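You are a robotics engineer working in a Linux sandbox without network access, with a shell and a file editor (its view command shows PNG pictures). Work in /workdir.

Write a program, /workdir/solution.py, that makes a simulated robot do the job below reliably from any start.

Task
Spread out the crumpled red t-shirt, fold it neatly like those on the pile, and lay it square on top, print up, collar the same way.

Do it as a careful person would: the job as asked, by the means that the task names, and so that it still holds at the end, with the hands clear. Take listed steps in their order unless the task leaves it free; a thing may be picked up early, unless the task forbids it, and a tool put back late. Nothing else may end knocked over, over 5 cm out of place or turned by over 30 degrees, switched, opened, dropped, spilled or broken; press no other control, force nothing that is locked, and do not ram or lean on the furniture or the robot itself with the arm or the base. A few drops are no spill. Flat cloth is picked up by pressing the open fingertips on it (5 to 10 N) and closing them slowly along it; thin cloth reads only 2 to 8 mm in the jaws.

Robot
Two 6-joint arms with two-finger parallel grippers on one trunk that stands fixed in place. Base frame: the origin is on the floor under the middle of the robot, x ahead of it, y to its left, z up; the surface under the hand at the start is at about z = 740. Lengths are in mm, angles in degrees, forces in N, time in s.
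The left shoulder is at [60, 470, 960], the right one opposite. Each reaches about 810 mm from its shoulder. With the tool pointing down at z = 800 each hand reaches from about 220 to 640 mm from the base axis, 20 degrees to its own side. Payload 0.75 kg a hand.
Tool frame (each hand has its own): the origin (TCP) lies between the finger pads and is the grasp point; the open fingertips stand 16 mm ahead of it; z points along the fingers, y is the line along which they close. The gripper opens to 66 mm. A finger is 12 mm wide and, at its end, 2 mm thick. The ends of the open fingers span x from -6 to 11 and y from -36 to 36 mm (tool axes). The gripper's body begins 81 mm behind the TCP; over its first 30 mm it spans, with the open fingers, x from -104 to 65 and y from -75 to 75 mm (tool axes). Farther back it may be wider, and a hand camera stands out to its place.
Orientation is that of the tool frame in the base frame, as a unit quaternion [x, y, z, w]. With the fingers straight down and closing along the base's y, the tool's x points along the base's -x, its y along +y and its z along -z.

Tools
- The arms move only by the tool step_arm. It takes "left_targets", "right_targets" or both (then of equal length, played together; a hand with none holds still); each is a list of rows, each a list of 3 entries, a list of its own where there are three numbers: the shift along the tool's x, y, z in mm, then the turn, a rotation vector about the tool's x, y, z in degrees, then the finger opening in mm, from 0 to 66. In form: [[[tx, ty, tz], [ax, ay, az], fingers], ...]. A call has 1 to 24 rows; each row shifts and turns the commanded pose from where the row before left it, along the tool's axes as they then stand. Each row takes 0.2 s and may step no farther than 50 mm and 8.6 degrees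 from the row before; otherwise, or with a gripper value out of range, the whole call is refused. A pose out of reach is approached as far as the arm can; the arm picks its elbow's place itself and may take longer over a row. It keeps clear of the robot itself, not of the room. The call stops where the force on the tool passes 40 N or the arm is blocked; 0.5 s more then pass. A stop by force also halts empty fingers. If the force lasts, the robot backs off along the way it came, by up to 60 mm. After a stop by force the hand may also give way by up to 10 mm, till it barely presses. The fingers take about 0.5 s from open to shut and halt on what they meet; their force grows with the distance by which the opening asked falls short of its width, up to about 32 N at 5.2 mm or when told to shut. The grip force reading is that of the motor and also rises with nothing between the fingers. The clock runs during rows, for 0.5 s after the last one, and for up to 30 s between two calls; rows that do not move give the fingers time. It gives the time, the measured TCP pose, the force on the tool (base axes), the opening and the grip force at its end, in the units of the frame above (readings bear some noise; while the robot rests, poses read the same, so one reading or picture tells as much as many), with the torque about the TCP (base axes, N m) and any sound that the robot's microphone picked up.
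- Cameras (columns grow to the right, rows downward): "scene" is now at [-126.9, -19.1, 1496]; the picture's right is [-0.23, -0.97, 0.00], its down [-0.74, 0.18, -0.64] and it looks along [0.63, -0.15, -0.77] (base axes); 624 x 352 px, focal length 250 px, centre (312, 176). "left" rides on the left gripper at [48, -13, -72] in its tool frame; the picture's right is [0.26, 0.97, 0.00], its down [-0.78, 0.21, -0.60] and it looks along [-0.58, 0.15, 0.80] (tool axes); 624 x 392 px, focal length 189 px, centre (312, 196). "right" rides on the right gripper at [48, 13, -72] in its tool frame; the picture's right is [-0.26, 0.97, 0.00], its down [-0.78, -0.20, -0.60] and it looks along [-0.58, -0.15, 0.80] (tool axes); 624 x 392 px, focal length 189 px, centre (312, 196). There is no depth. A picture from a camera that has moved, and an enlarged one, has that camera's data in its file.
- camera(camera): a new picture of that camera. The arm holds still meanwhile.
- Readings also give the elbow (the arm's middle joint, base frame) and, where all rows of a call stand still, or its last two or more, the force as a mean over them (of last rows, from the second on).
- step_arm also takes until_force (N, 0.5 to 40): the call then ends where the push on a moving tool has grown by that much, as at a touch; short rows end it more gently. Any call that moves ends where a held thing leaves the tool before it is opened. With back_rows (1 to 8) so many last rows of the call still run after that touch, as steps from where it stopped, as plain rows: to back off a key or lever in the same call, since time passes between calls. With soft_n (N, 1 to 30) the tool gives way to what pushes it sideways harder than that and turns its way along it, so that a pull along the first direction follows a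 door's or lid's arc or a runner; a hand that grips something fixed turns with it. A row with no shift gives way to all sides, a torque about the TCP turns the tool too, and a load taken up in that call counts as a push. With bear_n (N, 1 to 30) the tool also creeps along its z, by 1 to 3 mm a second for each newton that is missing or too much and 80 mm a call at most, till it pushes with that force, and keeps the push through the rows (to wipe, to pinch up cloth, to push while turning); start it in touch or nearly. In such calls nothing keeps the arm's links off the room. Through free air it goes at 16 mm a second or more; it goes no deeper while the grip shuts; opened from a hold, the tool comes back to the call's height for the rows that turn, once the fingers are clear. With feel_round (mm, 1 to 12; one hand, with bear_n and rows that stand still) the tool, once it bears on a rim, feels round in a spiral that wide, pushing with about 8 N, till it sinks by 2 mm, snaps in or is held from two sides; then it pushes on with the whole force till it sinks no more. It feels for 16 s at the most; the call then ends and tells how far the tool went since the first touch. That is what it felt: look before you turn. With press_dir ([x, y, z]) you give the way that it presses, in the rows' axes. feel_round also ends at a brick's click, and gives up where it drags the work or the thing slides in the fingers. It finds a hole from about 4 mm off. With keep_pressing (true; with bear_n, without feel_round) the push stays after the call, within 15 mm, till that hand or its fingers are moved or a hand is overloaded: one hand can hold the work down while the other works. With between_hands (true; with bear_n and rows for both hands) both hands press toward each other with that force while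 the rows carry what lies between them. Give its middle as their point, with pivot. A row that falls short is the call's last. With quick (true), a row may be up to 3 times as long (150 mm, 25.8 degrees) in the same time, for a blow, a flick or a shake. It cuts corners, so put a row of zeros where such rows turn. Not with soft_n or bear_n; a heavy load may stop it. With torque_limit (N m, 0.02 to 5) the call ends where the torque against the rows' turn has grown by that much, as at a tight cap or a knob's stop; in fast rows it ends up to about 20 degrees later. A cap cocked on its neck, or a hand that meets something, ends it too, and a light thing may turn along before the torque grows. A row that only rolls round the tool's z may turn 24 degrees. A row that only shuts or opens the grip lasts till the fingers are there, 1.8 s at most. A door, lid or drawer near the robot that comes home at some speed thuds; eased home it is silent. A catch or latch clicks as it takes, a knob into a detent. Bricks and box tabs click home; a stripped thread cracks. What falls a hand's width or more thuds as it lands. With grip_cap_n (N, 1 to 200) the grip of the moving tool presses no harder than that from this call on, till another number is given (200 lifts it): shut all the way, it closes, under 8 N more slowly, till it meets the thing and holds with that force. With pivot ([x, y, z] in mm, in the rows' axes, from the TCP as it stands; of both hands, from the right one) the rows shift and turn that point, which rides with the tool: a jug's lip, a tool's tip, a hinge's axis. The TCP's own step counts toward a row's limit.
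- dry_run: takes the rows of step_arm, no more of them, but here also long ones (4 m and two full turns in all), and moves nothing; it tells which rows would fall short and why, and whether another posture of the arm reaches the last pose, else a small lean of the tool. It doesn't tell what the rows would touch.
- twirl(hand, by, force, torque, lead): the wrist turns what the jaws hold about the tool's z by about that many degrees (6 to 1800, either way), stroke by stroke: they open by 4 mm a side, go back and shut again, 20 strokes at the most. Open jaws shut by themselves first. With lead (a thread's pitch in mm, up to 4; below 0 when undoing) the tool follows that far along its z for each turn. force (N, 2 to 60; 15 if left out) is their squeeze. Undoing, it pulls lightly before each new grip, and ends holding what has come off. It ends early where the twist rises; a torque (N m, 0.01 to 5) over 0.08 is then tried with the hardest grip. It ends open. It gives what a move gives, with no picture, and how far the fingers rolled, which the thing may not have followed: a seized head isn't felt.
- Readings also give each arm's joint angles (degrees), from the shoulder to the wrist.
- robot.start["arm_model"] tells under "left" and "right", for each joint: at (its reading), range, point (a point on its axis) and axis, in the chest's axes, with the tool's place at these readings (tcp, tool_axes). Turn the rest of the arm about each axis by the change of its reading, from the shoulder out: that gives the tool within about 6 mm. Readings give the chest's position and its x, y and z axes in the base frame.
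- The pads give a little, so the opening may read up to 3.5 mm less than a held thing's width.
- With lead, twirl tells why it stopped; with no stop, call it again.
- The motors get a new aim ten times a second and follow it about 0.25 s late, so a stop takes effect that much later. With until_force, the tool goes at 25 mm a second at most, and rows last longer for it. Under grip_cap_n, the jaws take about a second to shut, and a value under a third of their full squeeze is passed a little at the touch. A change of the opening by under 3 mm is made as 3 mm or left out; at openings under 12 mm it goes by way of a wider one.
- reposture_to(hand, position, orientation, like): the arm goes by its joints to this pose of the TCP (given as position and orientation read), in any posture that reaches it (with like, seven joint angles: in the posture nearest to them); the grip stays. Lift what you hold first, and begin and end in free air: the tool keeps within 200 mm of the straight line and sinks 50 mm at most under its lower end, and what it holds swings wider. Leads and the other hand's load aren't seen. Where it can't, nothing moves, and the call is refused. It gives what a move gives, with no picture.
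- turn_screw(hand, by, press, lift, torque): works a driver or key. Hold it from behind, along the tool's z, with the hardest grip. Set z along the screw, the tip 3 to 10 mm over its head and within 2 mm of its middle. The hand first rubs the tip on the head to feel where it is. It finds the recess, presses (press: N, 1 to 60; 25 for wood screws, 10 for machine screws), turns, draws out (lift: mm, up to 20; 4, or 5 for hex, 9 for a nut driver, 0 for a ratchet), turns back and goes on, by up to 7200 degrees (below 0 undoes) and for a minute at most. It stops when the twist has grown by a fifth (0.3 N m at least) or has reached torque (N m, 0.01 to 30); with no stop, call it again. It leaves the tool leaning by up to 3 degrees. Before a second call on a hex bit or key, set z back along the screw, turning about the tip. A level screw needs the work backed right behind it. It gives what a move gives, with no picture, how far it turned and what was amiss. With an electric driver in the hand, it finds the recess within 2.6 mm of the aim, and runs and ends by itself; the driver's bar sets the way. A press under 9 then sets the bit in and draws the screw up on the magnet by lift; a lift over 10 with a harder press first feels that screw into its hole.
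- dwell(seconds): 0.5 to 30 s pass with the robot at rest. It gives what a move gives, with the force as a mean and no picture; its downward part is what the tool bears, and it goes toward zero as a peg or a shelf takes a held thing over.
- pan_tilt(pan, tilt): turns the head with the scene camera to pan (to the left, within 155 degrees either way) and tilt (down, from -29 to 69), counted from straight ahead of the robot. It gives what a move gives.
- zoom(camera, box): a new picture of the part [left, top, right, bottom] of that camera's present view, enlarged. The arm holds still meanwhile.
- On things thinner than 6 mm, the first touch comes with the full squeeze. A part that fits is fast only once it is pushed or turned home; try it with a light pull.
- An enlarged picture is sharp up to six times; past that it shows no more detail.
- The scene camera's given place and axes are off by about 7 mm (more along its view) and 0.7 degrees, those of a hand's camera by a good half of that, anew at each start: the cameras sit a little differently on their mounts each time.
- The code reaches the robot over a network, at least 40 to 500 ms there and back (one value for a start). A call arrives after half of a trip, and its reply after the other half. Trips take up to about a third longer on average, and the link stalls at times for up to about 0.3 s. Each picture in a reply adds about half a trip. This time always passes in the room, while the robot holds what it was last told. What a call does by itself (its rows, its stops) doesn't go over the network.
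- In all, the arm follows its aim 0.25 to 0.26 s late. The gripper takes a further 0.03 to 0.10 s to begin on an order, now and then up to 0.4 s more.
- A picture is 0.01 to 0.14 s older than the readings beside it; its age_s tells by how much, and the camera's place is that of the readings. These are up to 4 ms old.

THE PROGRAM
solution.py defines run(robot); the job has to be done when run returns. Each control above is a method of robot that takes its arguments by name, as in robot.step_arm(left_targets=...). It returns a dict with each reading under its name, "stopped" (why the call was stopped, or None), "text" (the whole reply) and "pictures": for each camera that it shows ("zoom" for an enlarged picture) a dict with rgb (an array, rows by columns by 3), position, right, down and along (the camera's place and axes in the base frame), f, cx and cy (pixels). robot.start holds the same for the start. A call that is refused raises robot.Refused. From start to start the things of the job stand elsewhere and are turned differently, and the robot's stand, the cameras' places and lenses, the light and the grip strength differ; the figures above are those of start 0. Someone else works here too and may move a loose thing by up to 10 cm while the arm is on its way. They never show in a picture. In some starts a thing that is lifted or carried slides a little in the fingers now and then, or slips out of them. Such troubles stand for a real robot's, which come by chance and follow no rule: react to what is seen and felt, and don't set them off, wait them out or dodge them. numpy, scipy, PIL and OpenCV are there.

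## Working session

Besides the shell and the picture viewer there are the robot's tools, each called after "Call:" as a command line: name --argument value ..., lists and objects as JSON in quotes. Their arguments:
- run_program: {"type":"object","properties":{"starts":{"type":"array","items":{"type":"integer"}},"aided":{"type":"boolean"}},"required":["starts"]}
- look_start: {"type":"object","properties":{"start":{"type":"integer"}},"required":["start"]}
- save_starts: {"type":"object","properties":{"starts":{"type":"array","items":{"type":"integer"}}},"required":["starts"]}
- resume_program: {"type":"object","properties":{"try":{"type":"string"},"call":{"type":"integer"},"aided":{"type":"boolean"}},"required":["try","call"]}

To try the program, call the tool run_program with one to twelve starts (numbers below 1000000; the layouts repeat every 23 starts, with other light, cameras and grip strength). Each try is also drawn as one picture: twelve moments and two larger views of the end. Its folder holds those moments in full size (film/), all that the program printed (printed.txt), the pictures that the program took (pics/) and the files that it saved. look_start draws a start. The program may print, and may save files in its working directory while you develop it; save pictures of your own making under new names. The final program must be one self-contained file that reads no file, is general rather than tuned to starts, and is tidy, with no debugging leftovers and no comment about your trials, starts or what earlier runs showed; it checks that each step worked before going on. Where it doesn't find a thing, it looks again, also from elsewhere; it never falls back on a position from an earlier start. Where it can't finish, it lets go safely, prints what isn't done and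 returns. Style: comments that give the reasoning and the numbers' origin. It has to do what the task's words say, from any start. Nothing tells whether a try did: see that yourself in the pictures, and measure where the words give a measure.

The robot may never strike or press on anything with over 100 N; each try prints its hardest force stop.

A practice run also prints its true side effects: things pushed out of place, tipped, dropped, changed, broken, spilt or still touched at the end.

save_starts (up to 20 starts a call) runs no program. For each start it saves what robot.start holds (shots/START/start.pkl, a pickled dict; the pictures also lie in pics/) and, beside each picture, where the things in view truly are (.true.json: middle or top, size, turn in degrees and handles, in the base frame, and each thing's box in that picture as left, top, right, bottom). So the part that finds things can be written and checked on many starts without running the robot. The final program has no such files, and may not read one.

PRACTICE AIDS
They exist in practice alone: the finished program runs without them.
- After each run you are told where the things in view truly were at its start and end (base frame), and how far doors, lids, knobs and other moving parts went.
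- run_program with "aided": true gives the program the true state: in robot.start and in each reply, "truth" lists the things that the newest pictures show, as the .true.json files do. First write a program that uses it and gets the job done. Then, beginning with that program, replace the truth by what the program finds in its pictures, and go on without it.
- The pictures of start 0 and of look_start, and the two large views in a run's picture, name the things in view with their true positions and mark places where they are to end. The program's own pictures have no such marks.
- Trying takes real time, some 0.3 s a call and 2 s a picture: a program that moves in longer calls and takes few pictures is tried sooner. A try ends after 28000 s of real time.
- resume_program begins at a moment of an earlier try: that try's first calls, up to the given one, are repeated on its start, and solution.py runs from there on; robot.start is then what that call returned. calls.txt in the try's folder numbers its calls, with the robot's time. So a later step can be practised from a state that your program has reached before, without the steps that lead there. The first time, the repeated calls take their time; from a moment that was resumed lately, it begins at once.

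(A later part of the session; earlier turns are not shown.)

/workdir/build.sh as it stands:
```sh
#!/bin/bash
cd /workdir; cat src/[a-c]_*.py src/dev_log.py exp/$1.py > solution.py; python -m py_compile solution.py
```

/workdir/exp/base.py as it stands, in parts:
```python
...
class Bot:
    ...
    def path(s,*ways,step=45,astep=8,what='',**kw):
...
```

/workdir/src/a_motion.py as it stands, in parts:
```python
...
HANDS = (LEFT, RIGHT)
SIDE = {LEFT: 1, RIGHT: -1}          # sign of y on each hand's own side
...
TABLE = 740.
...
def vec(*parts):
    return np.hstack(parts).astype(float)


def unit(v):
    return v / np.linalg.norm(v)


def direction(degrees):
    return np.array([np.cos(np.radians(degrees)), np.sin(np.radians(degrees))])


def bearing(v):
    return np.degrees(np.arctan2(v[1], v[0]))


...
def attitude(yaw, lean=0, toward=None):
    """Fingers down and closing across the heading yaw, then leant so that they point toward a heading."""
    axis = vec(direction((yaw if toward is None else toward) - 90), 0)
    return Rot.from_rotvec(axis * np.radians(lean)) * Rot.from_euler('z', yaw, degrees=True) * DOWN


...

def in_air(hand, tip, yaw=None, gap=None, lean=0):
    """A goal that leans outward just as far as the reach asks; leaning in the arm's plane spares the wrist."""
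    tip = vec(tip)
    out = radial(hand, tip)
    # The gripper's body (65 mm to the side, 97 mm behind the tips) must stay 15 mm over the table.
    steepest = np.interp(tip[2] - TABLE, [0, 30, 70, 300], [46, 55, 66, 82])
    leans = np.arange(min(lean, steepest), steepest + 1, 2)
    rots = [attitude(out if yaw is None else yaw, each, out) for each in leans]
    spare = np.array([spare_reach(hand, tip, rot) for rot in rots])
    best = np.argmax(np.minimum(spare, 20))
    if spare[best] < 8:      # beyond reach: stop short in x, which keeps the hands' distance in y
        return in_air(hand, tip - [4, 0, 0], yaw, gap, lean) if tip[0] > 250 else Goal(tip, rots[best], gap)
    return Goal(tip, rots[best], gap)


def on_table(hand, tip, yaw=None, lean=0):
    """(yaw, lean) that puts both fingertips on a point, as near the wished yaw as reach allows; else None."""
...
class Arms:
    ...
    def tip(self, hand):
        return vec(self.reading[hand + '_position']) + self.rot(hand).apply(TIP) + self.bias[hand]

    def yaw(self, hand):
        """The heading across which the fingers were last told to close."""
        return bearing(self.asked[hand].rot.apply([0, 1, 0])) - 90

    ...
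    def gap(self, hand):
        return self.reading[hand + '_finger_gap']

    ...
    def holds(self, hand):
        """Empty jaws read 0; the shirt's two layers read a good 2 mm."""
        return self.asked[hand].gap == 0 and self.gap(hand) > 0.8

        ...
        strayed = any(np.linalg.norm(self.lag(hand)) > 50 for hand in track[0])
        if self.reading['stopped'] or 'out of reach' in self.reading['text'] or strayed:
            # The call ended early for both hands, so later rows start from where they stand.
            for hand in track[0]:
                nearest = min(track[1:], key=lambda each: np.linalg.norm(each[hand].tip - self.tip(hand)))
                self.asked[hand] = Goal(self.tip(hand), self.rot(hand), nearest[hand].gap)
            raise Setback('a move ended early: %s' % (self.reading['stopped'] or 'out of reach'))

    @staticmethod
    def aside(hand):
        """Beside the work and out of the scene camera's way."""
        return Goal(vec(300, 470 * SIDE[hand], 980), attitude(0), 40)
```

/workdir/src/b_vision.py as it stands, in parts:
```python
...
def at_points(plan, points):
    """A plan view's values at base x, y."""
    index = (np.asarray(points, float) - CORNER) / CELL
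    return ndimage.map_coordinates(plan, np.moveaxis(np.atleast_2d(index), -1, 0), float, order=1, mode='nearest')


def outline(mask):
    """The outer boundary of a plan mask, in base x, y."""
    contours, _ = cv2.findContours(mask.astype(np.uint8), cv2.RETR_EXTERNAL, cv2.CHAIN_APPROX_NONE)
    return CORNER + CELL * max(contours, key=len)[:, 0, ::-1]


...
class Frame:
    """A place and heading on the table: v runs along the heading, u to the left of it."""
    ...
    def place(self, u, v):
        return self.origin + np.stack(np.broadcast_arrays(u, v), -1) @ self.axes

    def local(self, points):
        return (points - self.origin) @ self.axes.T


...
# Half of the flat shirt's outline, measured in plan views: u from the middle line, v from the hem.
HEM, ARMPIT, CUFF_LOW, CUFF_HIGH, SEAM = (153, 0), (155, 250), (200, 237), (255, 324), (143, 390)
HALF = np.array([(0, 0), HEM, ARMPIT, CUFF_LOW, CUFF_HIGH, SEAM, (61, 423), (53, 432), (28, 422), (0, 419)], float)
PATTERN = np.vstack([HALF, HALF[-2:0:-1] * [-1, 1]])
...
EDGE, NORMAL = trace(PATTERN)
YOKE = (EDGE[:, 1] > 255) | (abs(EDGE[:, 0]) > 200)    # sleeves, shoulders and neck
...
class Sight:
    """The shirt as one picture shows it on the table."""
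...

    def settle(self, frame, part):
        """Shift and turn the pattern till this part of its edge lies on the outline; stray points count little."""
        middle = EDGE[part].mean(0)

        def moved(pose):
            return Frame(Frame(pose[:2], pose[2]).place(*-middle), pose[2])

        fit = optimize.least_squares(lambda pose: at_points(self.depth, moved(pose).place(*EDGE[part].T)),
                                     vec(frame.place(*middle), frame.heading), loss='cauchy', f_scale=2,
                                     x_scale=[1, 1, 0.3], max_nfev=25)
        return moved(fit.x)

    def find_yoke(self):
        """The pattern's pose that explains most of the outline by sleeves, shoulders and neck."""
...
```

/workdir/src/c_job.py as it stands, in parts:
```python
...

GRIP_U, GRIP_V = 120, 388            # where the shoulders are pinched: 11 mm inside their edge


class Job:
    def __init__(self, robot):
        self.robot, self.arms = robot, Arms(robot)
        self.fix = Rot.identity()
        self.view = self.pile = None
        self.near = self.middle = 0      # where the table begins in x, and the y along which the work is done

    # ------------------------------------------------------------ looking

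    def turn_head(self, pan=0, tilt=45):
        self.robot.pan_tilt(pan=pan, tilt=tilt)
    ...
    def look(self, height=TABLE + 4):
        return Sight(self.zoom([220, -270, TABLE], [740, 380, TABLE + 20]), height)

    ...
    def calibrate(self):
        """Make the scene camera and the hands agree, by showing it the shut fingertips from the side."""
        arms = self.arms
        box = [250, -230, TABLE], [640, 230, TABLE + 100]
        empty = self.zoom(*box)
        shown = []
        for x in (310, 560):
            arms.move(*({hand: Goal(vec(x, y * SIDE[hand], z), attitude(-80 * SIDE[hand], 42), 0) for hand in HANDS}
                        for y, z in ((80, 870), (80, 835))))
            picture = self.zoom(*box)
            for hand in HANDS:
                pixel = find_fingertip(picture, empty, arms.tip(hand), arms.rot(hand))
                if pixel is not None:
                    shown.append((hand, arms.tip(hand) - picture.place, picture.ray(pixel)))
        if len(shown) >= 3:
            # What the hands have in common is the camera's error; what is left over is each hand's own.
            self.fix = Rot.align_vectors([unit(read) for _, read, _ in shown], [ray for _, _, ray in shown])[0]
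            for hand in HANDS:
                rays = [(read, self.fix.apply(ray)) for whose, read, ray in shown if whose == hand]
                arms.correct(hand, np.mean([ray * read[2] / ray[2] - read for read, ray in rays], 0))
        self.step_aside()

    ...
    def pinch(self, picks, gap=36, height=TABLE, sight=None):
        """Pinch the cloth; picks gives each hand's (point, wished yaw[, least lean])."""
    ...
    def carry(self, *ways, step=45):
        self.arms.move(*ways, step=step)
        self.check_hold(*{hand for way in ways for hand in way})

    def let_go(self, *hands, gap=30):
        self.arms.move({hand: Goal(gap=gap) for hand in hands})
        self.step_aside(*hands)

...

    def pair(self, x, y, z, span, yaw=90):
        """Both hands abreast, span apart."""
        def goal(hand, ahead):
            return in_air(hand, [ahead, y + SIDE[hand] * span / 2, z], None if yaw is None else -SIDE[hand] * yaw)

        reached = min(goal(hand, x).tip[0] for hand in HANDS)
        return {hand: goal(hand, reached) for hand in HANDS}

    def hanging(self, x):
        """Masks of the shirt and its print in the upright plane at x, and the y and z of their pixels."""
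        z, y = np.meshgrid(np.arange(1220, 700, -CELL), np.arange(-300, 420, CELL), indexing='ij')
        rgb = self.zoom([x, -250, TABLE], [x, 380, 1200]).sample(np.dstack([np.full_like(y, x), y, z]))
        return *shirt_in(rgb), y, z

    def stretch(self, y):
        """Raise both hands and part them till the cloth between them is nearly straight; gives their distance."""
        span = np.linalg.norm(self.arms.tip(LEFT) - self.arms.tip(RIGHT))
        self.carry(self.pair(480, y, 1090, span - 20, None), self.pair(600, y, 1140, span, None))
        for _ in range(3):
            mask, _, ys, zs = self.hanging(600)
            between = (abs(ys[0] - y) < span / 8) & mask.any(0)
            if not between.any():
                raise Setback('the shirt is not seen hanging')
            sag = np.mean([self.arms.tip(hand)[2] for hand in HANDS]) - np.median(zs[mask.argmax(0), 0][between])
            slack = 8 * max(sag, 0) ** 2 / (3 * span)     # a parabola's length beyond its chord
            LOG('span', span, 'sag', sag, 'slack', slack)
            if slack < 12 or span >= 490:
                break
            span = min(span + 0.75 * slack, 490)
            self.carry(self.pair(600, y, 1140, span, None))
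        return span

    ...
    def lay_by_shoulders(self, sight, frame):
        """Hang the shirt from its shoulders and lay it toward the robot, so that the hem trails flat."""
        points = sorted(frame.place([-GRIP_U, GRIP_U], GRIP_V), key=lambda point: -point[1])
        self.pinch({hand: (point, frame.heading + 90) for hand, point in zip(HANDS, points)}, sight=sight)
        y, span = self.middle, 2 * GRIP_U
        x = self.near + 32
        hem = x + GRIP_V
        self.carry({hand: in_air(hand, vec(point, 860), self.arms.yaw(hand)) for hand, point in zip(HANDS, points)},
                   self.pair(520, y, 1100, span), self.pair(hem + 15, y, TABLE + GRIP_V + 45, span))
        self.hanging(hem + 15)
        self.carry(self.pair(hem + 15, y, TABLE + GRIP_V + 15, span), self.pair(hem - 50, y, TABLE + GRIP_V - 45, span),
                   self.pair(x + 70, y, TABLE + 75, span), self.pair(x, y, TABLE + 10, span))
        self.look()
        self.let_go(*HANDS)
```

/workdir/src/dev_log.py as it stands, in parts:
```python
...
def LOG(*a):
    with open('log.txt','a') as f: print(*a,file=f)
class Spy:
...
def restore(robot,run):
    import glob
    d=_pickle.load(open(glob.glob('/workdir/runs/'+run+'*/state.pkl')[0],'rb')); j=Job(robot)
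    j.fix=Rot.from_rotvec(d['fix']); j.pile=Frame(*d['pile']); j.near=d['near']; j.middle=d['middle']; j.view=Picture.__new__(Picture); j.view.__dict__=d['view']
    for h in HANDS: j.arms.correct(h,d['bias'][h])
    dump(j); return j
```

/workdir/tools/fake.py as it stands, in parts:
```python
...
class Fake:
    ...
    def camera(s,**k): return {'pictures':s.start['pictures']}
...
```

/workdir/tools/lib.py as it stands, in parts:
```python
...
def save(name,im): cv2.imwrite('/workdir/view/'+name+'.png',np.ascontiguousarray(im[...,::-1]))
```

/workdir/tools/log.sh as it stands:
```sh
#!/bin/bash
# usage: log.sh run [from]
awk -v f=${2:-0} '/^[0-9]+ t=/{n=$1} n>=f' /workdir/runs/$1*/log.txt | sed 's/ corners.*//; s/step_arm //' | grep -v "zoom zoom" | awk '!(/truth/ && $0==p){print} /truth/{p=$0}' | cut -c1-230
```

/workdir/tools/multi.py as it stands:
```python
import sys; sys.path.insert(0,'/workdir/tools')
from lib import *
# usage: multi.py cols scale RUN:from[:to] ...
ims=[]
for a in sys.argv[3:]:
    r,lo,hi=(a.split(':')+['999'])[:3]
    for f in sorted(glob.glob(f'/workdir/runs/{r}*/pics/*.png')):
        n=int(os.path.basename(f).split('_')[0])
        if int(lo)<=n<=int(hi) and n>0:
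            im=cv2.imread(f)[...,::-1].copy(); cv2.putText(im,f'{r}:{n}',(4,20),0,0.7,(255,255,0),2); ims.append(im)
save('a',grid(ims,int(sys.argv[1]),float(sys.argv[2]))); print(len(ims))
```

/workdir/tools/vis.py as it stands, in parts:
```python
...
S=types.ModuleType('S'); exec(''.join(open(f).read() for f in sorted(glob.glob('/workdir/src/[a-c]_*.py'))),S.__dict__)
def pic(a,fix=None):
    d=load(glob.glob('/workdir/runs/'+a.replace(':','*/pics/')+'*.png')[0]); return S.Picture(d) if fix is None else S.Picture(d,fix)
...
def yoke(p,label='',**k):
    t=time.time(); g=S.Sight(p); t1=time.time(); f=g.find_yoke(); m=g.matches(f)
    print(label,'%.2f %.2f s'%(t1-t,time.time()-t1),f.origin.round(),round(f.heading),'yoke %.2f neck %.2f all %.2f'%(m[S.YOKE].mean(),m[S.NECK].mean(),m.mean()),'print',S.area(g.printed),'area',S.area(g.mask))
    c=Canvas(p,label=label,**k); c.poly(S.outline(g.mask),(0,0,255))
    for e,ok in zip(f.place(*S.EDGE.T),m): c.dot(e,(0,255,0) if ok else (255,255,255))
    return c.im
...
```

View /workdir/view/a.png

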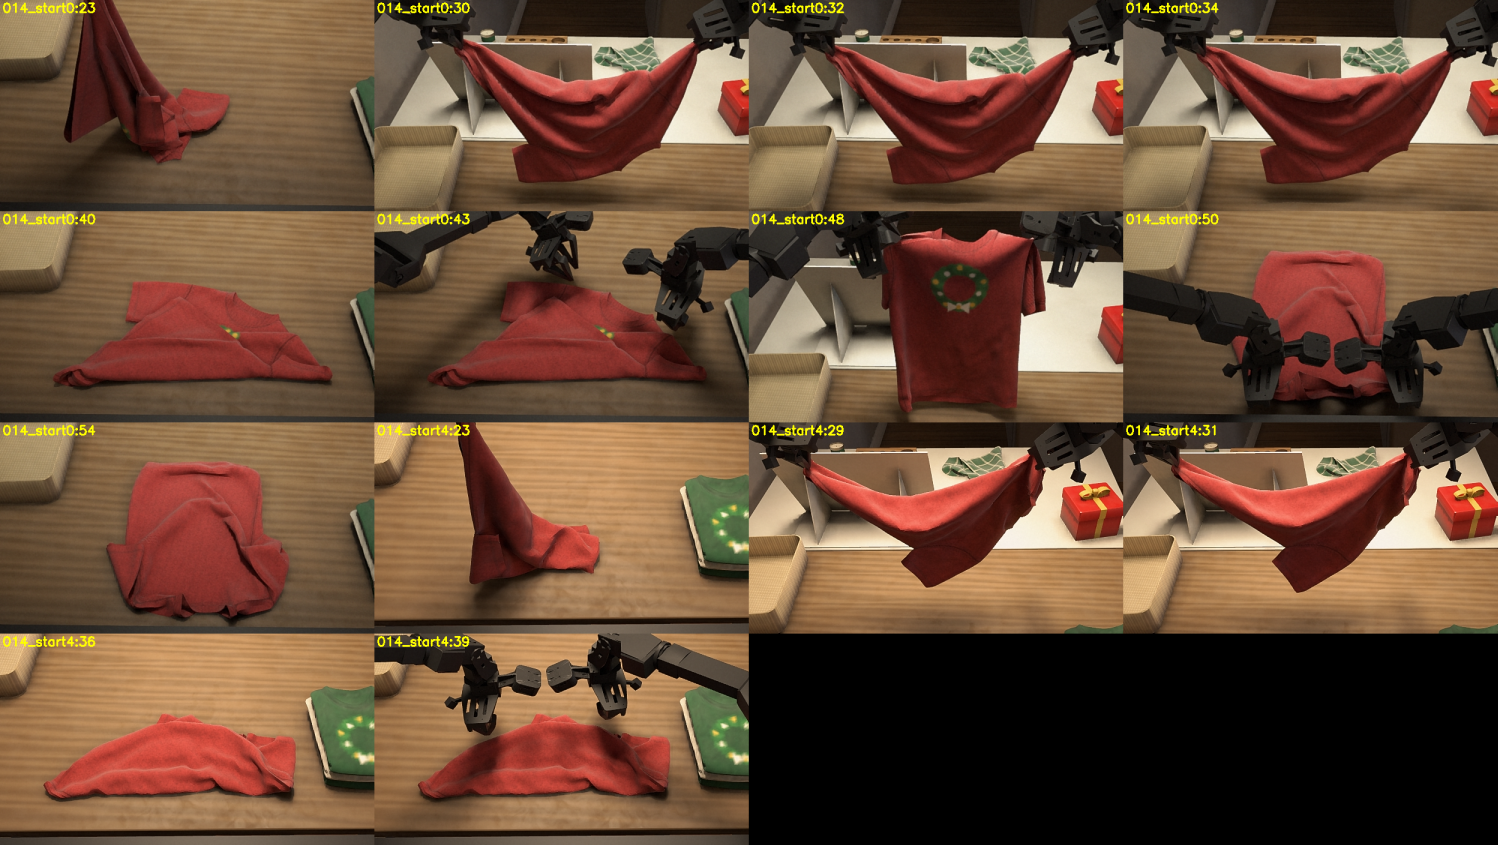

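```bash
cd /workdir && python - <<'E'
s=open('src/c_job.py').read()
s=s.replace("""Rot.align_vectors([unit(read) for _, read, _ in shown], [ray for _, _, ray in shown])[0]""","""Rot.align_vectors([sum(unit(read) for _, read, _ in shown)], [sum(ray for _, _, ray in shown)])[0]""")
open('src/c_job.py','w').write(s)
s=open('src/a_motion.py').read()
s=s.replace("self.gap(hand) > 0.8","self.gap(hand) > 0.45").replace("read a good 2 mm","read 1 mm, and 2 when doubled")
s=s.replace("def in_air(hand, tip, yaw=None, gap=None, lean=0):","def in_air(hand, tip, yaw=None, gap=None, lean=0, toward=None):")
s=s.replace("attitude(out if yaw is None else yaw, each, out)","attitude(out if yaw is None else yaw, each, out if toward is None else toward)")
s=s.replace("yaw, gap, lean) if tip[0]","yaw, gap, lean, toward) if tip[0]")
open('src/a_motion.py','w').write(s)
E
cat >> src/dev_log.py <<'E'
def variant():
    import fcntl
    with open('/workdir/exp/queue','r+') as f:
        fcntl.flock(f,fcntl.LOCK_EX); L=f.read().strip().split('\n'); f.seek(0); f.truncate(); f.write('\n'.join(L[1:]+L[:1])+'\n')
    LOG('variant',L[0]); print(L[0]); return eval('dict('+L[0]+')')
E
cat > exp/j2.py <<'E'
def run(robot):
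    robot=Spy(robot); j=restore(robot,'014_start0'); a=j.arms; P=variant()
    try:
        s=j.look(); f=s.find_yoke()
        U=P['u']; ev=np.interp(U,HALF[6:3:-1,0],HALF[6:3:-1,1]); n=direction(30.5)   # (v,u) of the edge's normal
        V=ev-P['inset']
        pts=sorted([(f.place(sg*U,V),f.heading+sg*P['twist']) for sg in (-1,1)],key=lambda p:-p[0][1])
        j.pinch({h:(p,hd+90) for h,(p,hd) in zip(HANDS,pts)},gap=P['gap'])
        for h in HANDS: robot.camera(camera=h)
        y=j.middle; span=2*U+P['taut']; x=j.near+420-V; far=x+V+45
        def pair(x,z,lean=0): return {h:in_air(h,[x,y+SIDE[h]*span/2,z],-SIDE[h]*90,lean=lean,toward=0) for h in HANDS}
        j.carry({h:in_air(h,vec(p,860),a.yaw(h)) for h,(p,hd) in zip(HANDS,pts)},pair(520,1080),pair(far,TABLE+V+40))
        j.hanging(far)
        j.carry(pair(far,TABLE+V+8),pair(far-60,TABLE+V-40),pair(x+90,TABLE+75),pair(x+30,TABLE+25),pair(x,TABLE+10))
        j.look()
        j.let_go(*HANDS); j.look()
    except Setback as e: print(e)
E
printf "u=165,inset=8,twist=0,gap=36,taut=6\nu=195,inset=8,twist=0,gap=36,taut=6\n" > exp/queue; ./build.sh j2
```

```text
(no output)
```

Call:
resume_program --try "014_start0" --call 32 --aided true

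```text
start 0: the program ran to its end; ended at 62 s after 7 calls; force stops 0; side effects: holiday tee is still touched; picture: runs/015_start0/film.png
truly, at the start (base frame, mm): small red t-shirt middle [394.0, 42.0, 753.0], its own corners (two of the hem, then the upper outer ends) [[438.0, 176.0, 757.0], [318.0, 35.0, 741.0], [571.0, 74.0, 744.0], [424.0, 3.0, 756.0]], the middle of its top edge [422.0, 15.0, 750.0], 35% lying open; folded green t-shirt middle [370.0, -381.0, 792.0], turned -90.0 degrees; folded cream t-shirt middle [378.0, -375.0, 771.0], turned -89.0 degrees; folded green t-shirt middle [370.0, -383.0, 750.0], turned -91.0 degrees
truly, at the end (base frame, mm): small red t-shirt middle [534.0, 168.0, 842.0], its own corners (two of the hem, then the upper outer ends) [[386.0, 224.0, 743.0], [461.0, 77.0, 742.0], [537.0, 38.0, 757.0], [542.0, 252.0, 1041.0]], the middle of its top edge [541.0, 99.0, 915.0], 26% lying open; folded green t-shirt middle [370.0, -381.0, 792.0], turned -90.0 degrees; folded cream t-shirt middle [378.0, -375.0, 771.0], turned -89.0 degrees; low laundry basket middle [640.0, 470.0, 777.0], turned -87.0 degrees
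u=165,inset=8,twist=0,gap=36,taut=6
a move ended early: stopped in row 13 (right hand): the held thing left the tool; the commanded pose is now the measured one
```

Call:
resume_program --try "014_start0" --call 32 --aided true

```text
start 0: the program ran to its end; ended at 58 s after 4 calls; force stops 0; side effects: holiday tee is still touched; picture: runs/016_start0/film.png
truly, at the start (base frame, mm): small red t-shirt middle [394.0, 42.0, 753.0], its own corners (two of the hem, then the upper outer ends) [[438.0, 176.0, 757.0], [318.0, 35.0, 741.0], [571.0, 74.0, 744.0], [424.0, 3.0, 756.0]], the middle of its top edge [422.0, 15.0, 750.0], 35% lying open; folded green t-shirt middle [370.0, -381.0, 792.0], turned -90.0 degrees; folded cream t-shirt middle [378.0, -375.0, 771.0], turned -89.0 degrees; folded green t-shirt middle [370.0, -383.0, 750.0], turned -91.0 degrees
truly, at the end (base frame, mm): small red t-shirt middle [373.0, 41.0, 748.0], its own corners (two of the hem, then the upper outer ends) [[288.0, 295.0, 765.0], [482.0, 81.0, 746.0], [300.0, -224.0, 741.0], [537.0, 163.0, 742.0]], the middle of its top edge [458.0, -83.0, 742.0], 55% lying open; folded cream t-shirt middle [378.0, -375.0, 771.0], turned -89.0 degrees; folded green t-shirt middle [370.0, -383.0, 750.0], turned -91.0 degrees; folded green t-shirt middle [370.0, -381.0, 792.0], turned -90.0 degrees; low laundry basket middle [640.0, 470.0, 777.0], turned -87.0 degrees; gift tray leaflet middle [926.0, 230.0, 873.0], turned 90.0 degrees
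u=195,inset=8,twist=0,gap=36,taut=6
the right hand has no cloth in it
```

```bash
cd /workdir; ls runs | tail -3; tools/log.sh 015; python tools/multi.py 4 .6 015:0 016:0
```

```text
014_start4
015_start0
016_start0
     truth [[284, 295, 764], [475, 87, 746], [289, -219, 762], [520, 174, 741]] neck [459, -81, 742] open 0.55 top 775.0
variant u=165,inset=8,twist=0,gap=36,taut=6
2 t=55.0 real=7 pinch<_run_code | l [525, 87, 797] F[2, -2, 3] gap 35.8/0 | r [349, -199, 798] F[2, 2, 4] gap 35.9/0
3 t=56.3 real=4 pinch<_run_code | l [521, 82, 744] F[6, -2, 12] gap 36.0/1 | r [344, -196, 742] F[0, -2, 16] gap 35.8/0
     truth [[284, 295, 764], [475, 87, 746], [290, -220, 759], [520, 173, 741]] neck [459, -81, 742] open 0.55 top 775.0
4 t=57.8 real=25 pinch<_run_code | l [520, 80, 744] F[-5, 4, 10] gap 1.9/32 | r [344, -192, 742] F[0, 0, 21] gap 1.2/31
     truth [[288, 296, 763], [483, 79, 746], [309, -224, 760], [539, 164, 741]] neck [458, -84, 742] open 0.55 top 774.0
5 t= real=8 camera _run_code<_run_module_as_main
6 t= real=12 camera _run_code<_run_module_as_main
7 t=61.9 real=88 carry<_run_code | l [541, 175, 1071] F[8, -5, 4] gap 1.9/32 | r [535, -160, 1098] F[0, 1, -1] gap 0.0/25
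    !! stopped in row 13 (right hand): the held thing left the tool; the commanded pose is now the measured one ['stopped in row 13 (right hand): the held thing left the tool; the commanded pose is now the measured one']
     truth [[386, 229, 744], [461, 77, 742], [537, 37, 757], [548, 254, 1045]] neck [552, 103, 916] open 0.26 top 1077.0
4
```

View /workdir/view/a.png

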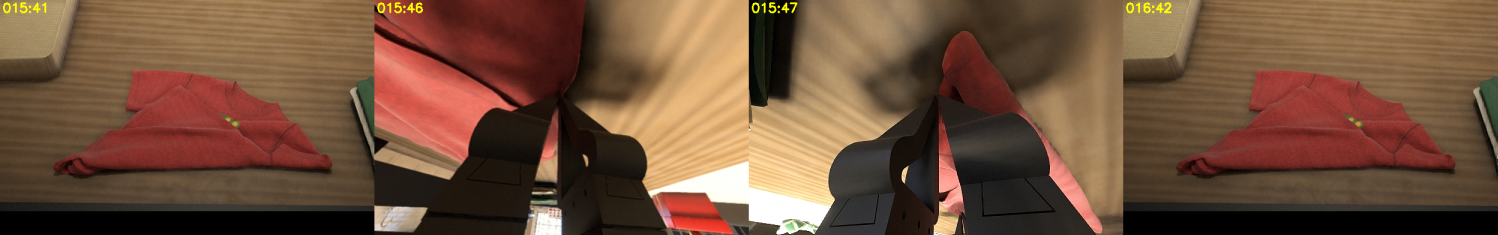

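```bash
cd /workdir && for f in runs/014_start0/pics/040_zoom.json runs/015_start0/pics/041_zoom.json runs/016_start0/pics/042_zoom.json; do cat $f; echo; done; ls runs/015_start0 runs/015_start0/pics runs/016_start0/pics | head -40; tools/log.sh 016; tail -12 runs/016_start0/calls.txt; python tools/vis.py 3 014_start0:040 015_start0:041 016_start0:042;  ls -la --time-style=full-iso runs/015_start0 runs/016_start0 | cut -c30-
```

```text
{"position": [-120.0, 0.1, 1503.2], "right": [0.0017, -1.0, 0.0], "down": [-0.7079, -0.0012, -0.7063], "along": [0.7063, 0.0012, -0.7079], "f": 735.9, "cx": 365.0, "cy": 64.2, "age_s": 0.025}
{"position": [-120.0, 0.1, 1503.2], "right": [0.0017, -1.0, 0.0], "down": [-0.7079, -0.0012, -0.7063], "along": [0.7063, 0.0012, -0.7079], "f": 735.9, "cx": 365.0, "cy": 64.2, "age_s": 0.048}
{"position": [-120.0, 0.1, 1503.2], "right": [0.0017, -1.0, 0.0], "down": [-0.7079, -0.0012, -0.7063], "along": [0.7063, 0.0012, -0.7079], "f": 735.9, "cx": 365.0, "cy": 64.2, "age_s": 0.048}
runs/015_start0:
calls.txt
film
film.png
log.txt
pics
printed.txt
solution.py
state.pkl

runs/015_start0/pics:
041_zoom.json
041_zoom.png
046_left.json
046_left.png
047_right.json
047_right.png

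runs/016_start0/pics:
042_zoom.json
042_zoom.png
     truth [[284, 295, 764], [475, 87, 746], [289, -219, 762], [520, 174, 741]] neck [459, -81, 742] open 0.55 top 775.0
variant u=195,inset=8,twist=0,gap=36,taut=6
2 t=55.1 real=9 pinch<_run_code | l [527, 121, 798] F[1, -2, 3] gap 35.8/0 | r [317, -214, 797] F[2, 2, 4] gap 35.9/0
3 t=56.6 real=9 pinch<_run_code | l [521, 118, 743] F[4, -2, 13] gap 36.1/2 | r [314, -210, 743] F[0, -2, 20] gap 35.8/0
     truth [[284, 295, 764], [475, 87, 746], [286, -217, 741], [520, 173, 742]] neck [459, -81, 742] open 0.55 top 775.0
4 t=58.3 real=20 pinch<_run_code | l [521, 116, 743] F[1, 0, 13] gap 2.0/32 | r [312, -208, 743] F[-4, -3, 19] gap 0.0/24
     truth [[288, 295, 765], [482, 81, 746], [300, -224, 741], [537, 163, 742]] neck [458, -83, 742] open 0.55 top 775.0
25 40.2 s step_arm
26 40.5 s zoom
27 41.6 s step_arm
28 41.9 s zoom
29 43.1 s step_arm
30 46.5 s step_arm
31 47.6 s step_arm
32 50.1 s step_arm
33 50.3 s zoom
34 55.1 s step_arm
35 56.6 s step_arm
36 58.3 s step_arm
014_start0:040 0.02 0.23 s [127. 172.] -35 yoke 0.65 neck 0.93 all 0.30 print 0.0 area 83304.0
015_start0:041 0.02 0.22 s [125. 165.] -34 yoke 0.63 neck 0.55 all 0.29 print 0.0 area 83264.0
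016_start0:042 0.01 0.22 s [127. 172.] -35 yoke 0.64 neck 0.93 all 0.30 print 0.0 area 83236.0


4096 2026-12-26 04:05:12.119515997 +0000 .
4096 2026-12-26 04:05:33.115516882 +0000 ..
 672 1970-01-01 00:00:00.000000000 +0000 calls.txt
4096 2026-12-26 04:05:12.111515996 +0000 film
0036 1970-01-01 00:00:00.000000000 +0000 film.png
2505 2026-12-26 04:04:35.379592538 +0000 log.txt
4096 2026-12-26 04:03:07.372117490 +0000 pics
 161 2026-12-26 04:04:35.379592538 +0000 printed.txt
2714 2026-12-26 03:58:56.347867094 +0000 solution.py
9762 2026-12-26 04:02:10.765285442 +0000 state.pkl



096 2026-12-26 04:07:16.327521235 +0000 .
096 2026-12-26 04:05:33.115516882 +0000 ..
619 1970-01-01 00:00:00.000000000 +0000 calls.txt
096 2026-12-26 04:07:16.319521235 +0000 film
390 1970-01-01 00:00:00.000000000 +0000 film.png
460 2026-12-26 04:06:30.002931213 +0000 log.txt
096 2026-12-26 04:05:51.834685173 +0000 pics
 70 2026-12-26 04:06:30.002931213 +0000 printed.txt
714 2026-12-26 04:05:33.122967509 +0000 solution.py
762 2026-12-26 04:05:50.382005284 +0000 state.pkl
```

View /workdir/view/a.png

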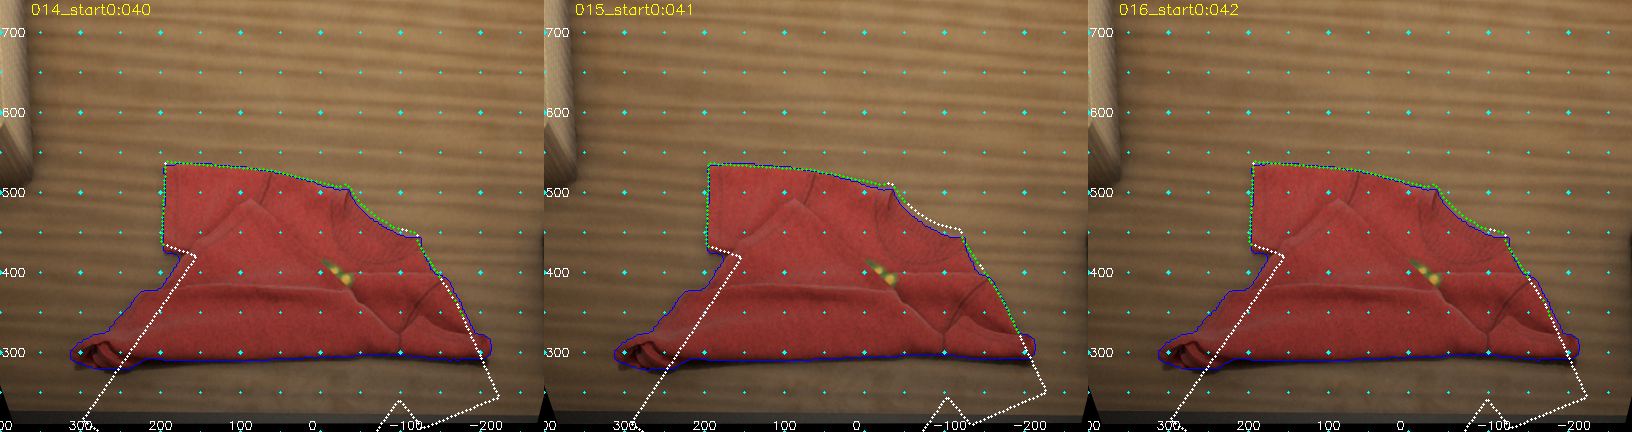

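```bash
cd /workdir && cat > /tmp/t4.py <<'E'
import sys; sys.path.insert(0,'/workdir/tools')
from vis import *
im=np.zeros((600,1400,3),np.uint8)
px=lambda p:(int(700-p[0]*2.5),int((450-p[1])*2.5))
for v in range(200,451,10): cv2.line(im,px((-300,v)),px((300,v)),(90,90,90) if v%50==0 else (35,35,35))
for u in range(-280,281,10): cv2.line(im,px((u,200)),px((u,450)),(90,90,90) if u%50==0 else (35,35,35))
for a,c in zip(['014_start0:040','010_start0:025','010_start1:026','010_start3:025','010_start4:024'],[(255,0,0),(0,255,0),(0,128,255),(255,255,0),(255,0,255)]):
    g=S.Sight(pic(a),742); f=g.find_yoke(); f=g.settle(f,S.YOKE&(abs(S.EDGE[:,0])<75)); print(f.origin,f.heading)
    for p in f.local(S.outline(g.mask)): cv2.circle(im,px(p),1,c,-1)
cv2.polylines(im,[np.array([px(p) for p in S.PATTERN])],True,(255,255,255),1)
save('a',im)
E
python /tmp/t4.py
```

```text
[124.83983067 173.82703401] -35.62384250603492
[126.81257936 190.19246533] -34.49213258163098
[108.23578892 179.32154618] -36.339970799342666
[118.95318633 163.09939731] -37.87459203281679
[109.36642461 135.21876113] -33.873897661958836
```

View /workdir/view/a.png

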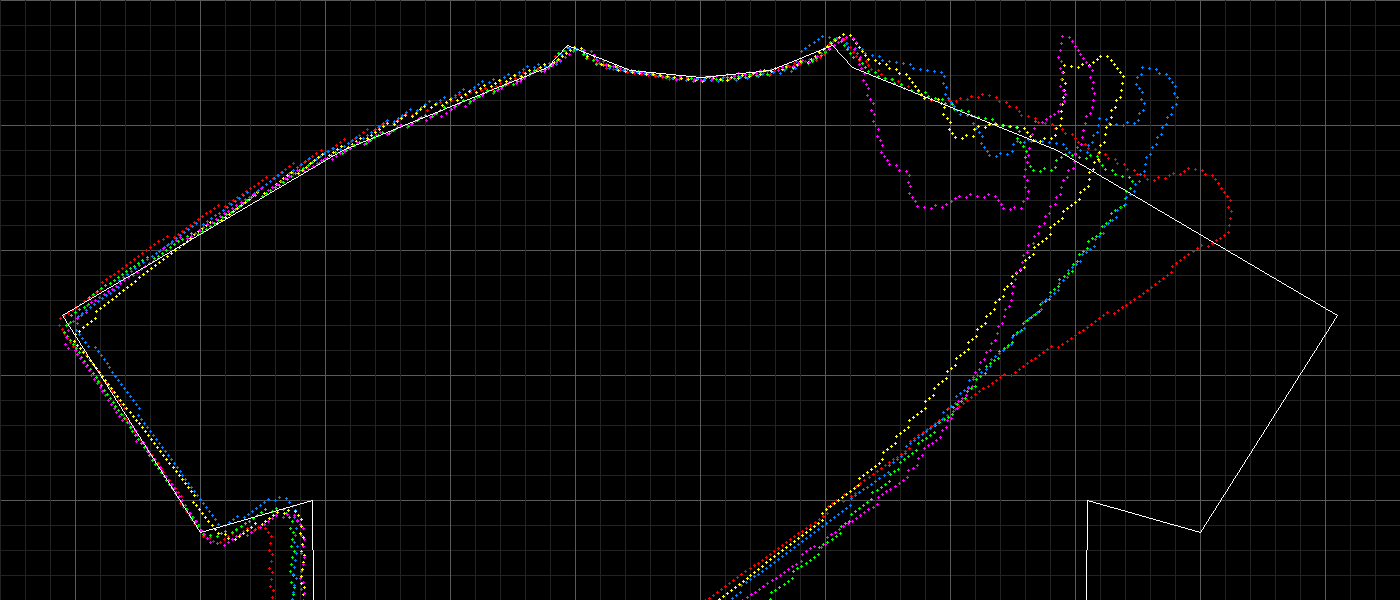

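```bash
cd /workdir && python - <<'E'
s=open('src/b_vision.py').read()
s=s.replace("(153, 0), (155, 250), (200, 237), (255, 324), (143, 390)","(153, 0), (156, 248), (195, 235), (255, 320), (148, 390)").replace("(61, 423), (53, 432), (28, 422), (0, 419)","(62, 424), (53, 432), (28, 421), (0, 418)")
open('src/b_vision.py','w').write(s)
E
printf "u=148,inset=18,twist=0,gap=40,taut=8\n" > exp/queue; ./build.sh j2
```

```text
(no output)
```

Call:
resume_program --try "014_start0" --call 32 --aided true

```text
start 0: the program ran to its end; ended at 73 s after 13 calls; force stops 0; side effects: none; picture: runs/017_start0/film.png
truly, at the start (base frame, mm): small red t-shirt middle [394.0, 42.0, 753.0], its own corners (two of the hem, then the upper outer ends) [[438.0, 176.0, 757.0], [318.0, 35.0, 741.0], [571.0, 74.0, 744.0], [424.0, 3.0, 756.0]], the middle of its top edge [422.0, 15.0, 750.0], 35% lying open; folded green t-shirt middle [370.0, -381.0, 792.0], turned -90.0 degrees; folded cream t-shirt middle [378.0, -375.0, 771.0], turned -89.0 degrees; folded green t-shirt middle [370.0, -383.0, 750.0], turned -91.0 degrees
truly, at the end (base frame, mm): small red t-shirt middle [420.0, 28.0, 744.0], its own corners (two of the hem, then the upper outer ends) [[630.0, 196.0, 751.0], [641.0, -112.0, 742.0], [314.0, -218.0, 748.0], [323.0, 254.0, 755.0]], the middle of its top edge [236.0, 23.0, 742.0], 94% lying open; folded green t-shirt middle [370.0, -381.0, 792.0], turned -90.0 degrees; folded cream t-shirt middle [378.0, -375.0, 771.0], turned -89.0 degrees; folded green t-shirt middle [370.0, -383.0, 750.0], turned -91.0 degrees; low laundry basket middle [640.0, 470.0, 777.0], turned -87.0 degrees
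u=148,inset=18,twist=0,gap=40,taut=8
```

```bash
cd /workdir; tools/log.sh 017; python tools/multi.py 3 .8 017:0
```

```text
     truth [[284, 295, 764], [475, 87, 746], [289, -219, 762], [520, 174, 741]] neck [459, -81, 742] open 0.55 top 775.0
variant u=148,inset=18,twist=0,gap=40,taut=8
2 t=55.0 real=8 pinch<_run_code | l [518, 70, 796] F[2, -2, 3] gap 39.7/0 | r [354, -183, 797] F[0, 0, 3] gap 39.8/0
3 t=56.3 real=8 pinch<_run_code | l [512, 65, 744] F[2, 1, 8] gap 39.8/1 | r [349, -180, 743] F[0, -1, 16] gap 39.8/0
     truth [[284, 295, 764], [475, 86, 746], [290, -219, 760], [520, 172, 741]] neck [459, -81, 742] open 0.55 top 775.0
4 t=57.9 real=24 pinch<_run_code | l [511, 63, 744] F[-7, 5, 9] gap 2.2/32 | r [349, -177, 742] F[2, 1, 15] gap 2.2/32
     truth [[289, 295, 764], [485, 77, 746], [310, -226, 759], [541, 162, 741]] neck [462, -85, 742] open 0.55 top 774.0
5 t= real=6 camera _run_code<_run_module_as_main
6 t= real=7 camera _run_code<_run_module_as_main
7 t=62.8 real=74 carry<_run_code | l [683, 164, 1159] F[-11, 9, -4] gap 2.2/32 | r [683, -145, 1161] F[-12, -9, -6] gap 2.2/32
     truth [[686, 184, 789], [691, -114, 788], [698, -212, 1119], [637, 229, 1097]] neck [736, 17, 1141] open 0.17 top 1169.0
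     truth [[696, 185, 790], [697, -115, 789], [692, -212, 1120], [636, 229, 1099]] neck [735, 17, 1138] open 0.17 top 1170.0
9 t=67.3 real=65 carry<_run_code | l [281, 163, 760] F[1, -1, 4] gap 2.0/32 | r [282, -144, 760] F[2, 2, 3] gap 2.2/32
     truth [[631, 196, 751], [641, -112, 742], [314, -218, 747], [334, 249, 761]] neck [304, 20, 776] open 0.86 top 805.0
     truth [[630, 196, 751], [641, -112, 742], [314, -218, 747], [332, 249, 760]] neck [312, 20, 768] open 0.86 top 801.0
11 t=68.8 real=17 let_go<_run_code | l [279, 164, 758] F[0, 1, 3] gap 30.0/0 | r [280, -144, 759] F[1, 2, 3] gap 30.2/0
     truth [[630, 196, 751], [641, -112, 742], [314, -218, 748], [324, 253, 755]] neck [236, 23, 742] open 0.94 top 772.0
12 t=72.5 real=24 step_aside<let_go | l [299, 470, 979] F[2, 0, -5] gap 40.0/0 | r [301, -470, 980] F[1, 1, -5] gap 40.2/0
     truth [[630, 196, 751], [641, -112, 742], [314, -218, 748], [323, 254, 755]] neck [236, 23, 742] open 0.94 top 770.0
6
```

View /workdir/view/a.png

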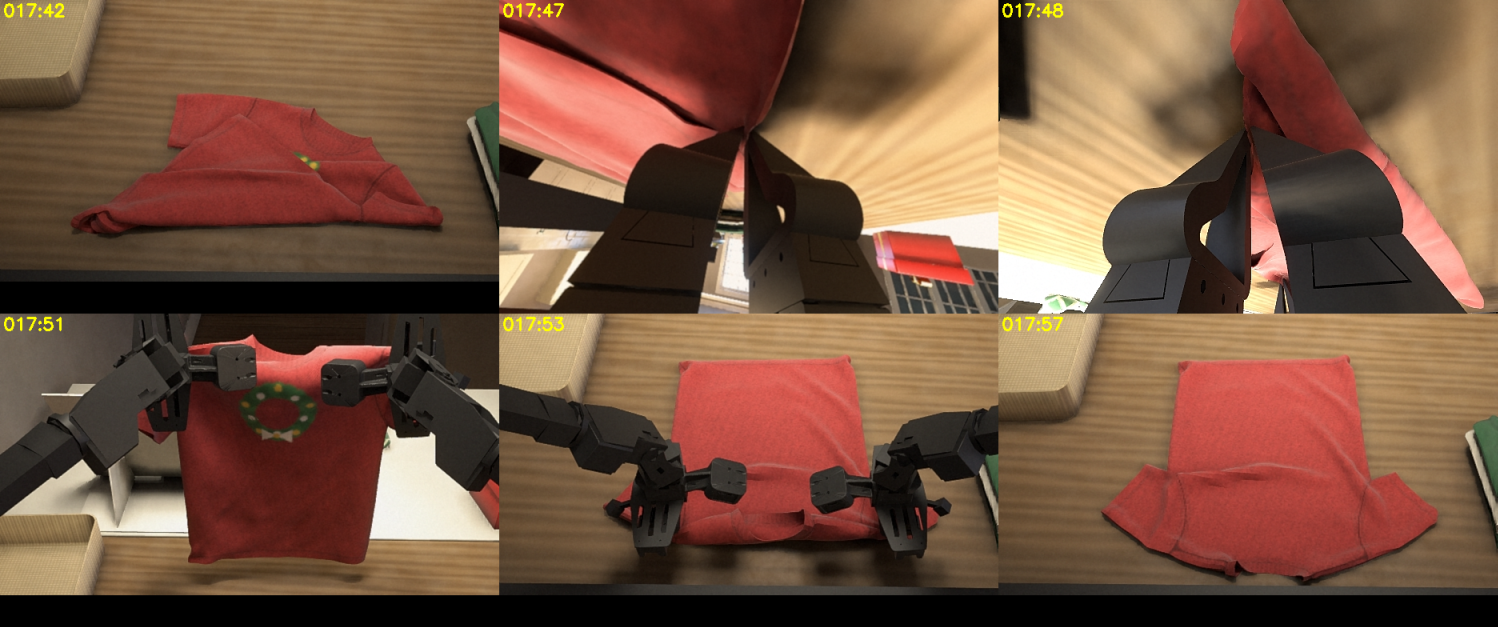

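```bash
cd /workdir
python - <<'E'
import sys; sys.path.insert(0,'/workdir/tools')
from vis import *
save('a',yoke(pic('017:057'),'017',k=.7,x1=700,y1=330))
E
tail -4 runs/017_start0/calls.txt
```

```text
017 0.02 0.23 s [655.  25.] -180 yoke 0.71 neck 0.57 all 0.49 print 0.0 area 143532.0
42 67.5 s zoom
43 68.8 s step_arm
44 72.5 s step_arm
45 72.7 s zoom
```

View /workdir/view/a.png

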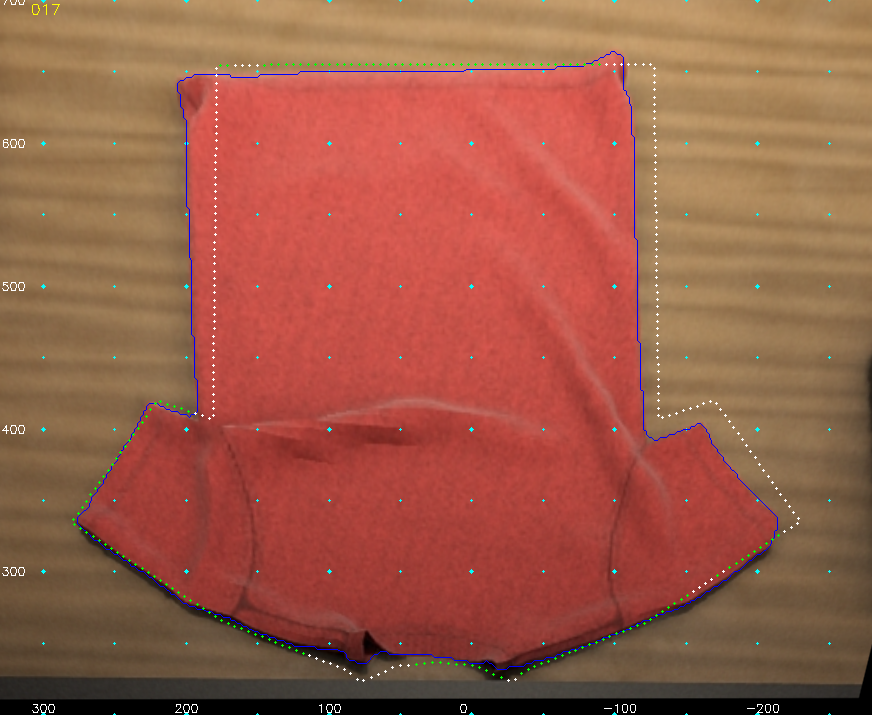

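```bash
cd /workdir && python - <<'E'
s=open('src/b_vision.py').read()
s=s.replace('''    def settle(self, frame, part):''','''    def edge(self, start, way):
        """The last point with cloth on a ray of up to 300 mm; its start if there is none."""
        points = start + np.arange(300)[:, None] * way
        return points[np.flatnonzero(vec(1, at_points(self.depth, points[1:])) > 0).max()]

    def settle(self, frame, part, slop=2):''').replace("f_scale=2,","f_scale=slop,")
open('src/b_vision.py','w').write(s)
s=open('src/c_job.py').read()
s=s.replace("GRIP_U, GRIP_V = 120, 388            # where the shoulders are pinched: 11 mm inside their edge","GRIP_U, GRIP_V = 148, 372            # where the shoulders are pinched: at the seams, 18 mm inside their edge")
a=s.index("    def pair(self"); b=s.index("    def hanging(")
s=s[:a]+'''    @staticmethod
    def pair(x, y, z, span, square=False):
        """Both hands abreast, span apart; if square, closing along x and leaning straight ahead."""
        def goal(hand, ahead):
            tip = [ahead, y + SIDE[hand] * span / 2, z]
            return in_air(hand, tip, -90 * SIDE[hand], toward=0) if square else in_air(hand, tip)

        reached = min(goal(hand, x).tip[0] for hand in HANDS)
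        return {hand: goal(hand, reached) for hand in HANDS}

'''+s[b:]
s=s.replace(", span - 20, None)",", span - 20)").replace(", span, None)",", span)")
a=s.index("        y, span = self.middle, 2 * GRIP_U")
s=s[:a].replace("for hand, point in zip(HANDS, points)}, sight=sight)","for hand, point in zip(HANDS, points)}, 40, sight=sight)")+'''        end = self.near + 420 - GRIP_V
        far = end + GRIP_V + 45

        def at(x, height):
            return self.pair(x, self.middle, TABLE + height, 2 * GRIP_U + 8, square=True)

        self.carry({hand: in_air(hand, vec(point, 860), self.arms.yaw(hand)) for hand, point in zip(HANDS, points)},
                   at(520, 340), at(far, GRIP_V + 40))
        self.hanging(far)
        self.carry(at(far, GRIP_V + 8), at(far - 60, GRIP_V - 40), at(end + 90, 75), at(end + 30, 25), at(end, 10))
        self.let_go(*HANDS)

    # ------------------------------------------------------------ folding

    def middle_line(self, sight, frame):
        """The spread shirt's own frame: from the middle of its hem to the middle of its neck."""
        frame = sight.settle(frame, np.ones(len(EDGE), bool), slop=10)
        neck = sight.settle(frame, YOKE & (abs(EDGE[:, 0]) < 170), slop=4).place(0, 418)
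        low = np.mean([sight.edge(frame.place(0, v), sign * frame.axes[0]) for v in (40, 70, 100) for sign in (-1, 1)], 0)
        return Frame(sight.edge(low, unit(low - neck)), bearing(neck - low))

    def turn_over(self, hand, frame, point, drop):
        """The arc that takes a pinched point to its mirror image across the side fold."""
        u, v = frame.local(point)
        radius = abs(u) - FOLD
        ways = []
        for part in np.linspace(0, 1, 7)[1:]:
            across = np.sign(u) * (FOLD + radius * np.cos(np.pi * part))
            # Flatter than a circle, so that the flap never gets taut and pulls at the body.
            height = TABLE + 0.7 * radius * np.sin(np.pi * part) + drop * part
            ways.append({hand: in_air(hand, vec(frame.place(across, v), height), self.arms.yaw(hand))})
        return ways

    def fold_sleeves(self, sight, frame):
        picks = {}
        for hand in HANDS:
            sign = np.sign(frame.axes[0, 1]) * SIDE[hand]
            along = unit(vec(sign * 0.82, -0.57)) @ frame.axes
            picks[hand] = (sight.edge(frame.place(sign * 150, 335), along) - 20 * along, frame.heading)
        self.pinch(picks, 40, sight=sight)
        for hand, drop in zip(HANDS, (16, 24)):
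            self.carry(*self.turn_over(hand, frame, picks[hand][0], drop), step=35)
            self.let_go(hand)

    def fold_hem_sides(self, sight, frame):
        picks = {}
        for hand in HANDS:
            sign = np.sign(frame.axes[0, 1]) * SIDE[hand]
            v = next(v for v in range(45, 200, 5) if on_table(hand, vec(frame.place(sign * 35, v), TABLE)) or v == 195)
            picks[hand] = (sight.edge(frame.place(0, v), sign * frame.axes[0]) - 16 * sign * frame.axes[0], frame.heading)
        self.pinch(picks, 36, sight=sight)
        for hand in HANDS:
            self.carry(*self.turn_over(hand, frame, picks[hand][0], 12), step=35)
            self.let_go(hand)
'''
s=s.replace("\n\nclass Job:","FOLD = 90                            # the side folds' distance from the middle line\n\n\nclass Job:")
open('src/c_job.py','w').write(s)
E
cat > exp/j3.py <<'E'
def strip(s,f):
    for v in range(20,420,40): LOG('   v',v,[round(f.local(s.edge(f.place(0,v),sg*f.axes[0]))[0]) for sg in(-1,1)])
def run(robot):
    robot=Spy(robot); j=restore(robot,'014_start0'); a=j.arms
    try:
        s=j.look(); f=j.middle_line(s,s.find_yoke()); LOG('frame',f.origin,f.heading)
        j.fold_sleeves(s,f)
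        s=j.look(TABLE+8); strip(s,f)
        j.fold_hem_sides(s,f)
        s=j.look(TABLE+10); strip(s,f)
    except Setback as e: print(e)
E
./build.sh j3; python - <<'E'
import sys; sys.path.insert(0,'/workdir/tools')
from vis import *
s=S.Sight(pic('017:057')); f=S.Job.middle_line(None,s,s.find_yoke()); print(f.origin,f.heading,f.place(0,418))
for sign in(-1,1):
    along = S.unit(S.vec(sign * 0.82, -0.57)) @ f.axes; p=s.edge(f.place(sign * 150, 335), along) - 20 * along; print(p,f.local(p))
E
```

```text
[650.91635753  45.80666238] -177.699481387819 [233.25325223  29.02779263]
[349.39185628 243.80377099] [-209.94097501  293.33371249]
[ 359.61028752 -166.96686901] [200.9087733  299.61219417]
```

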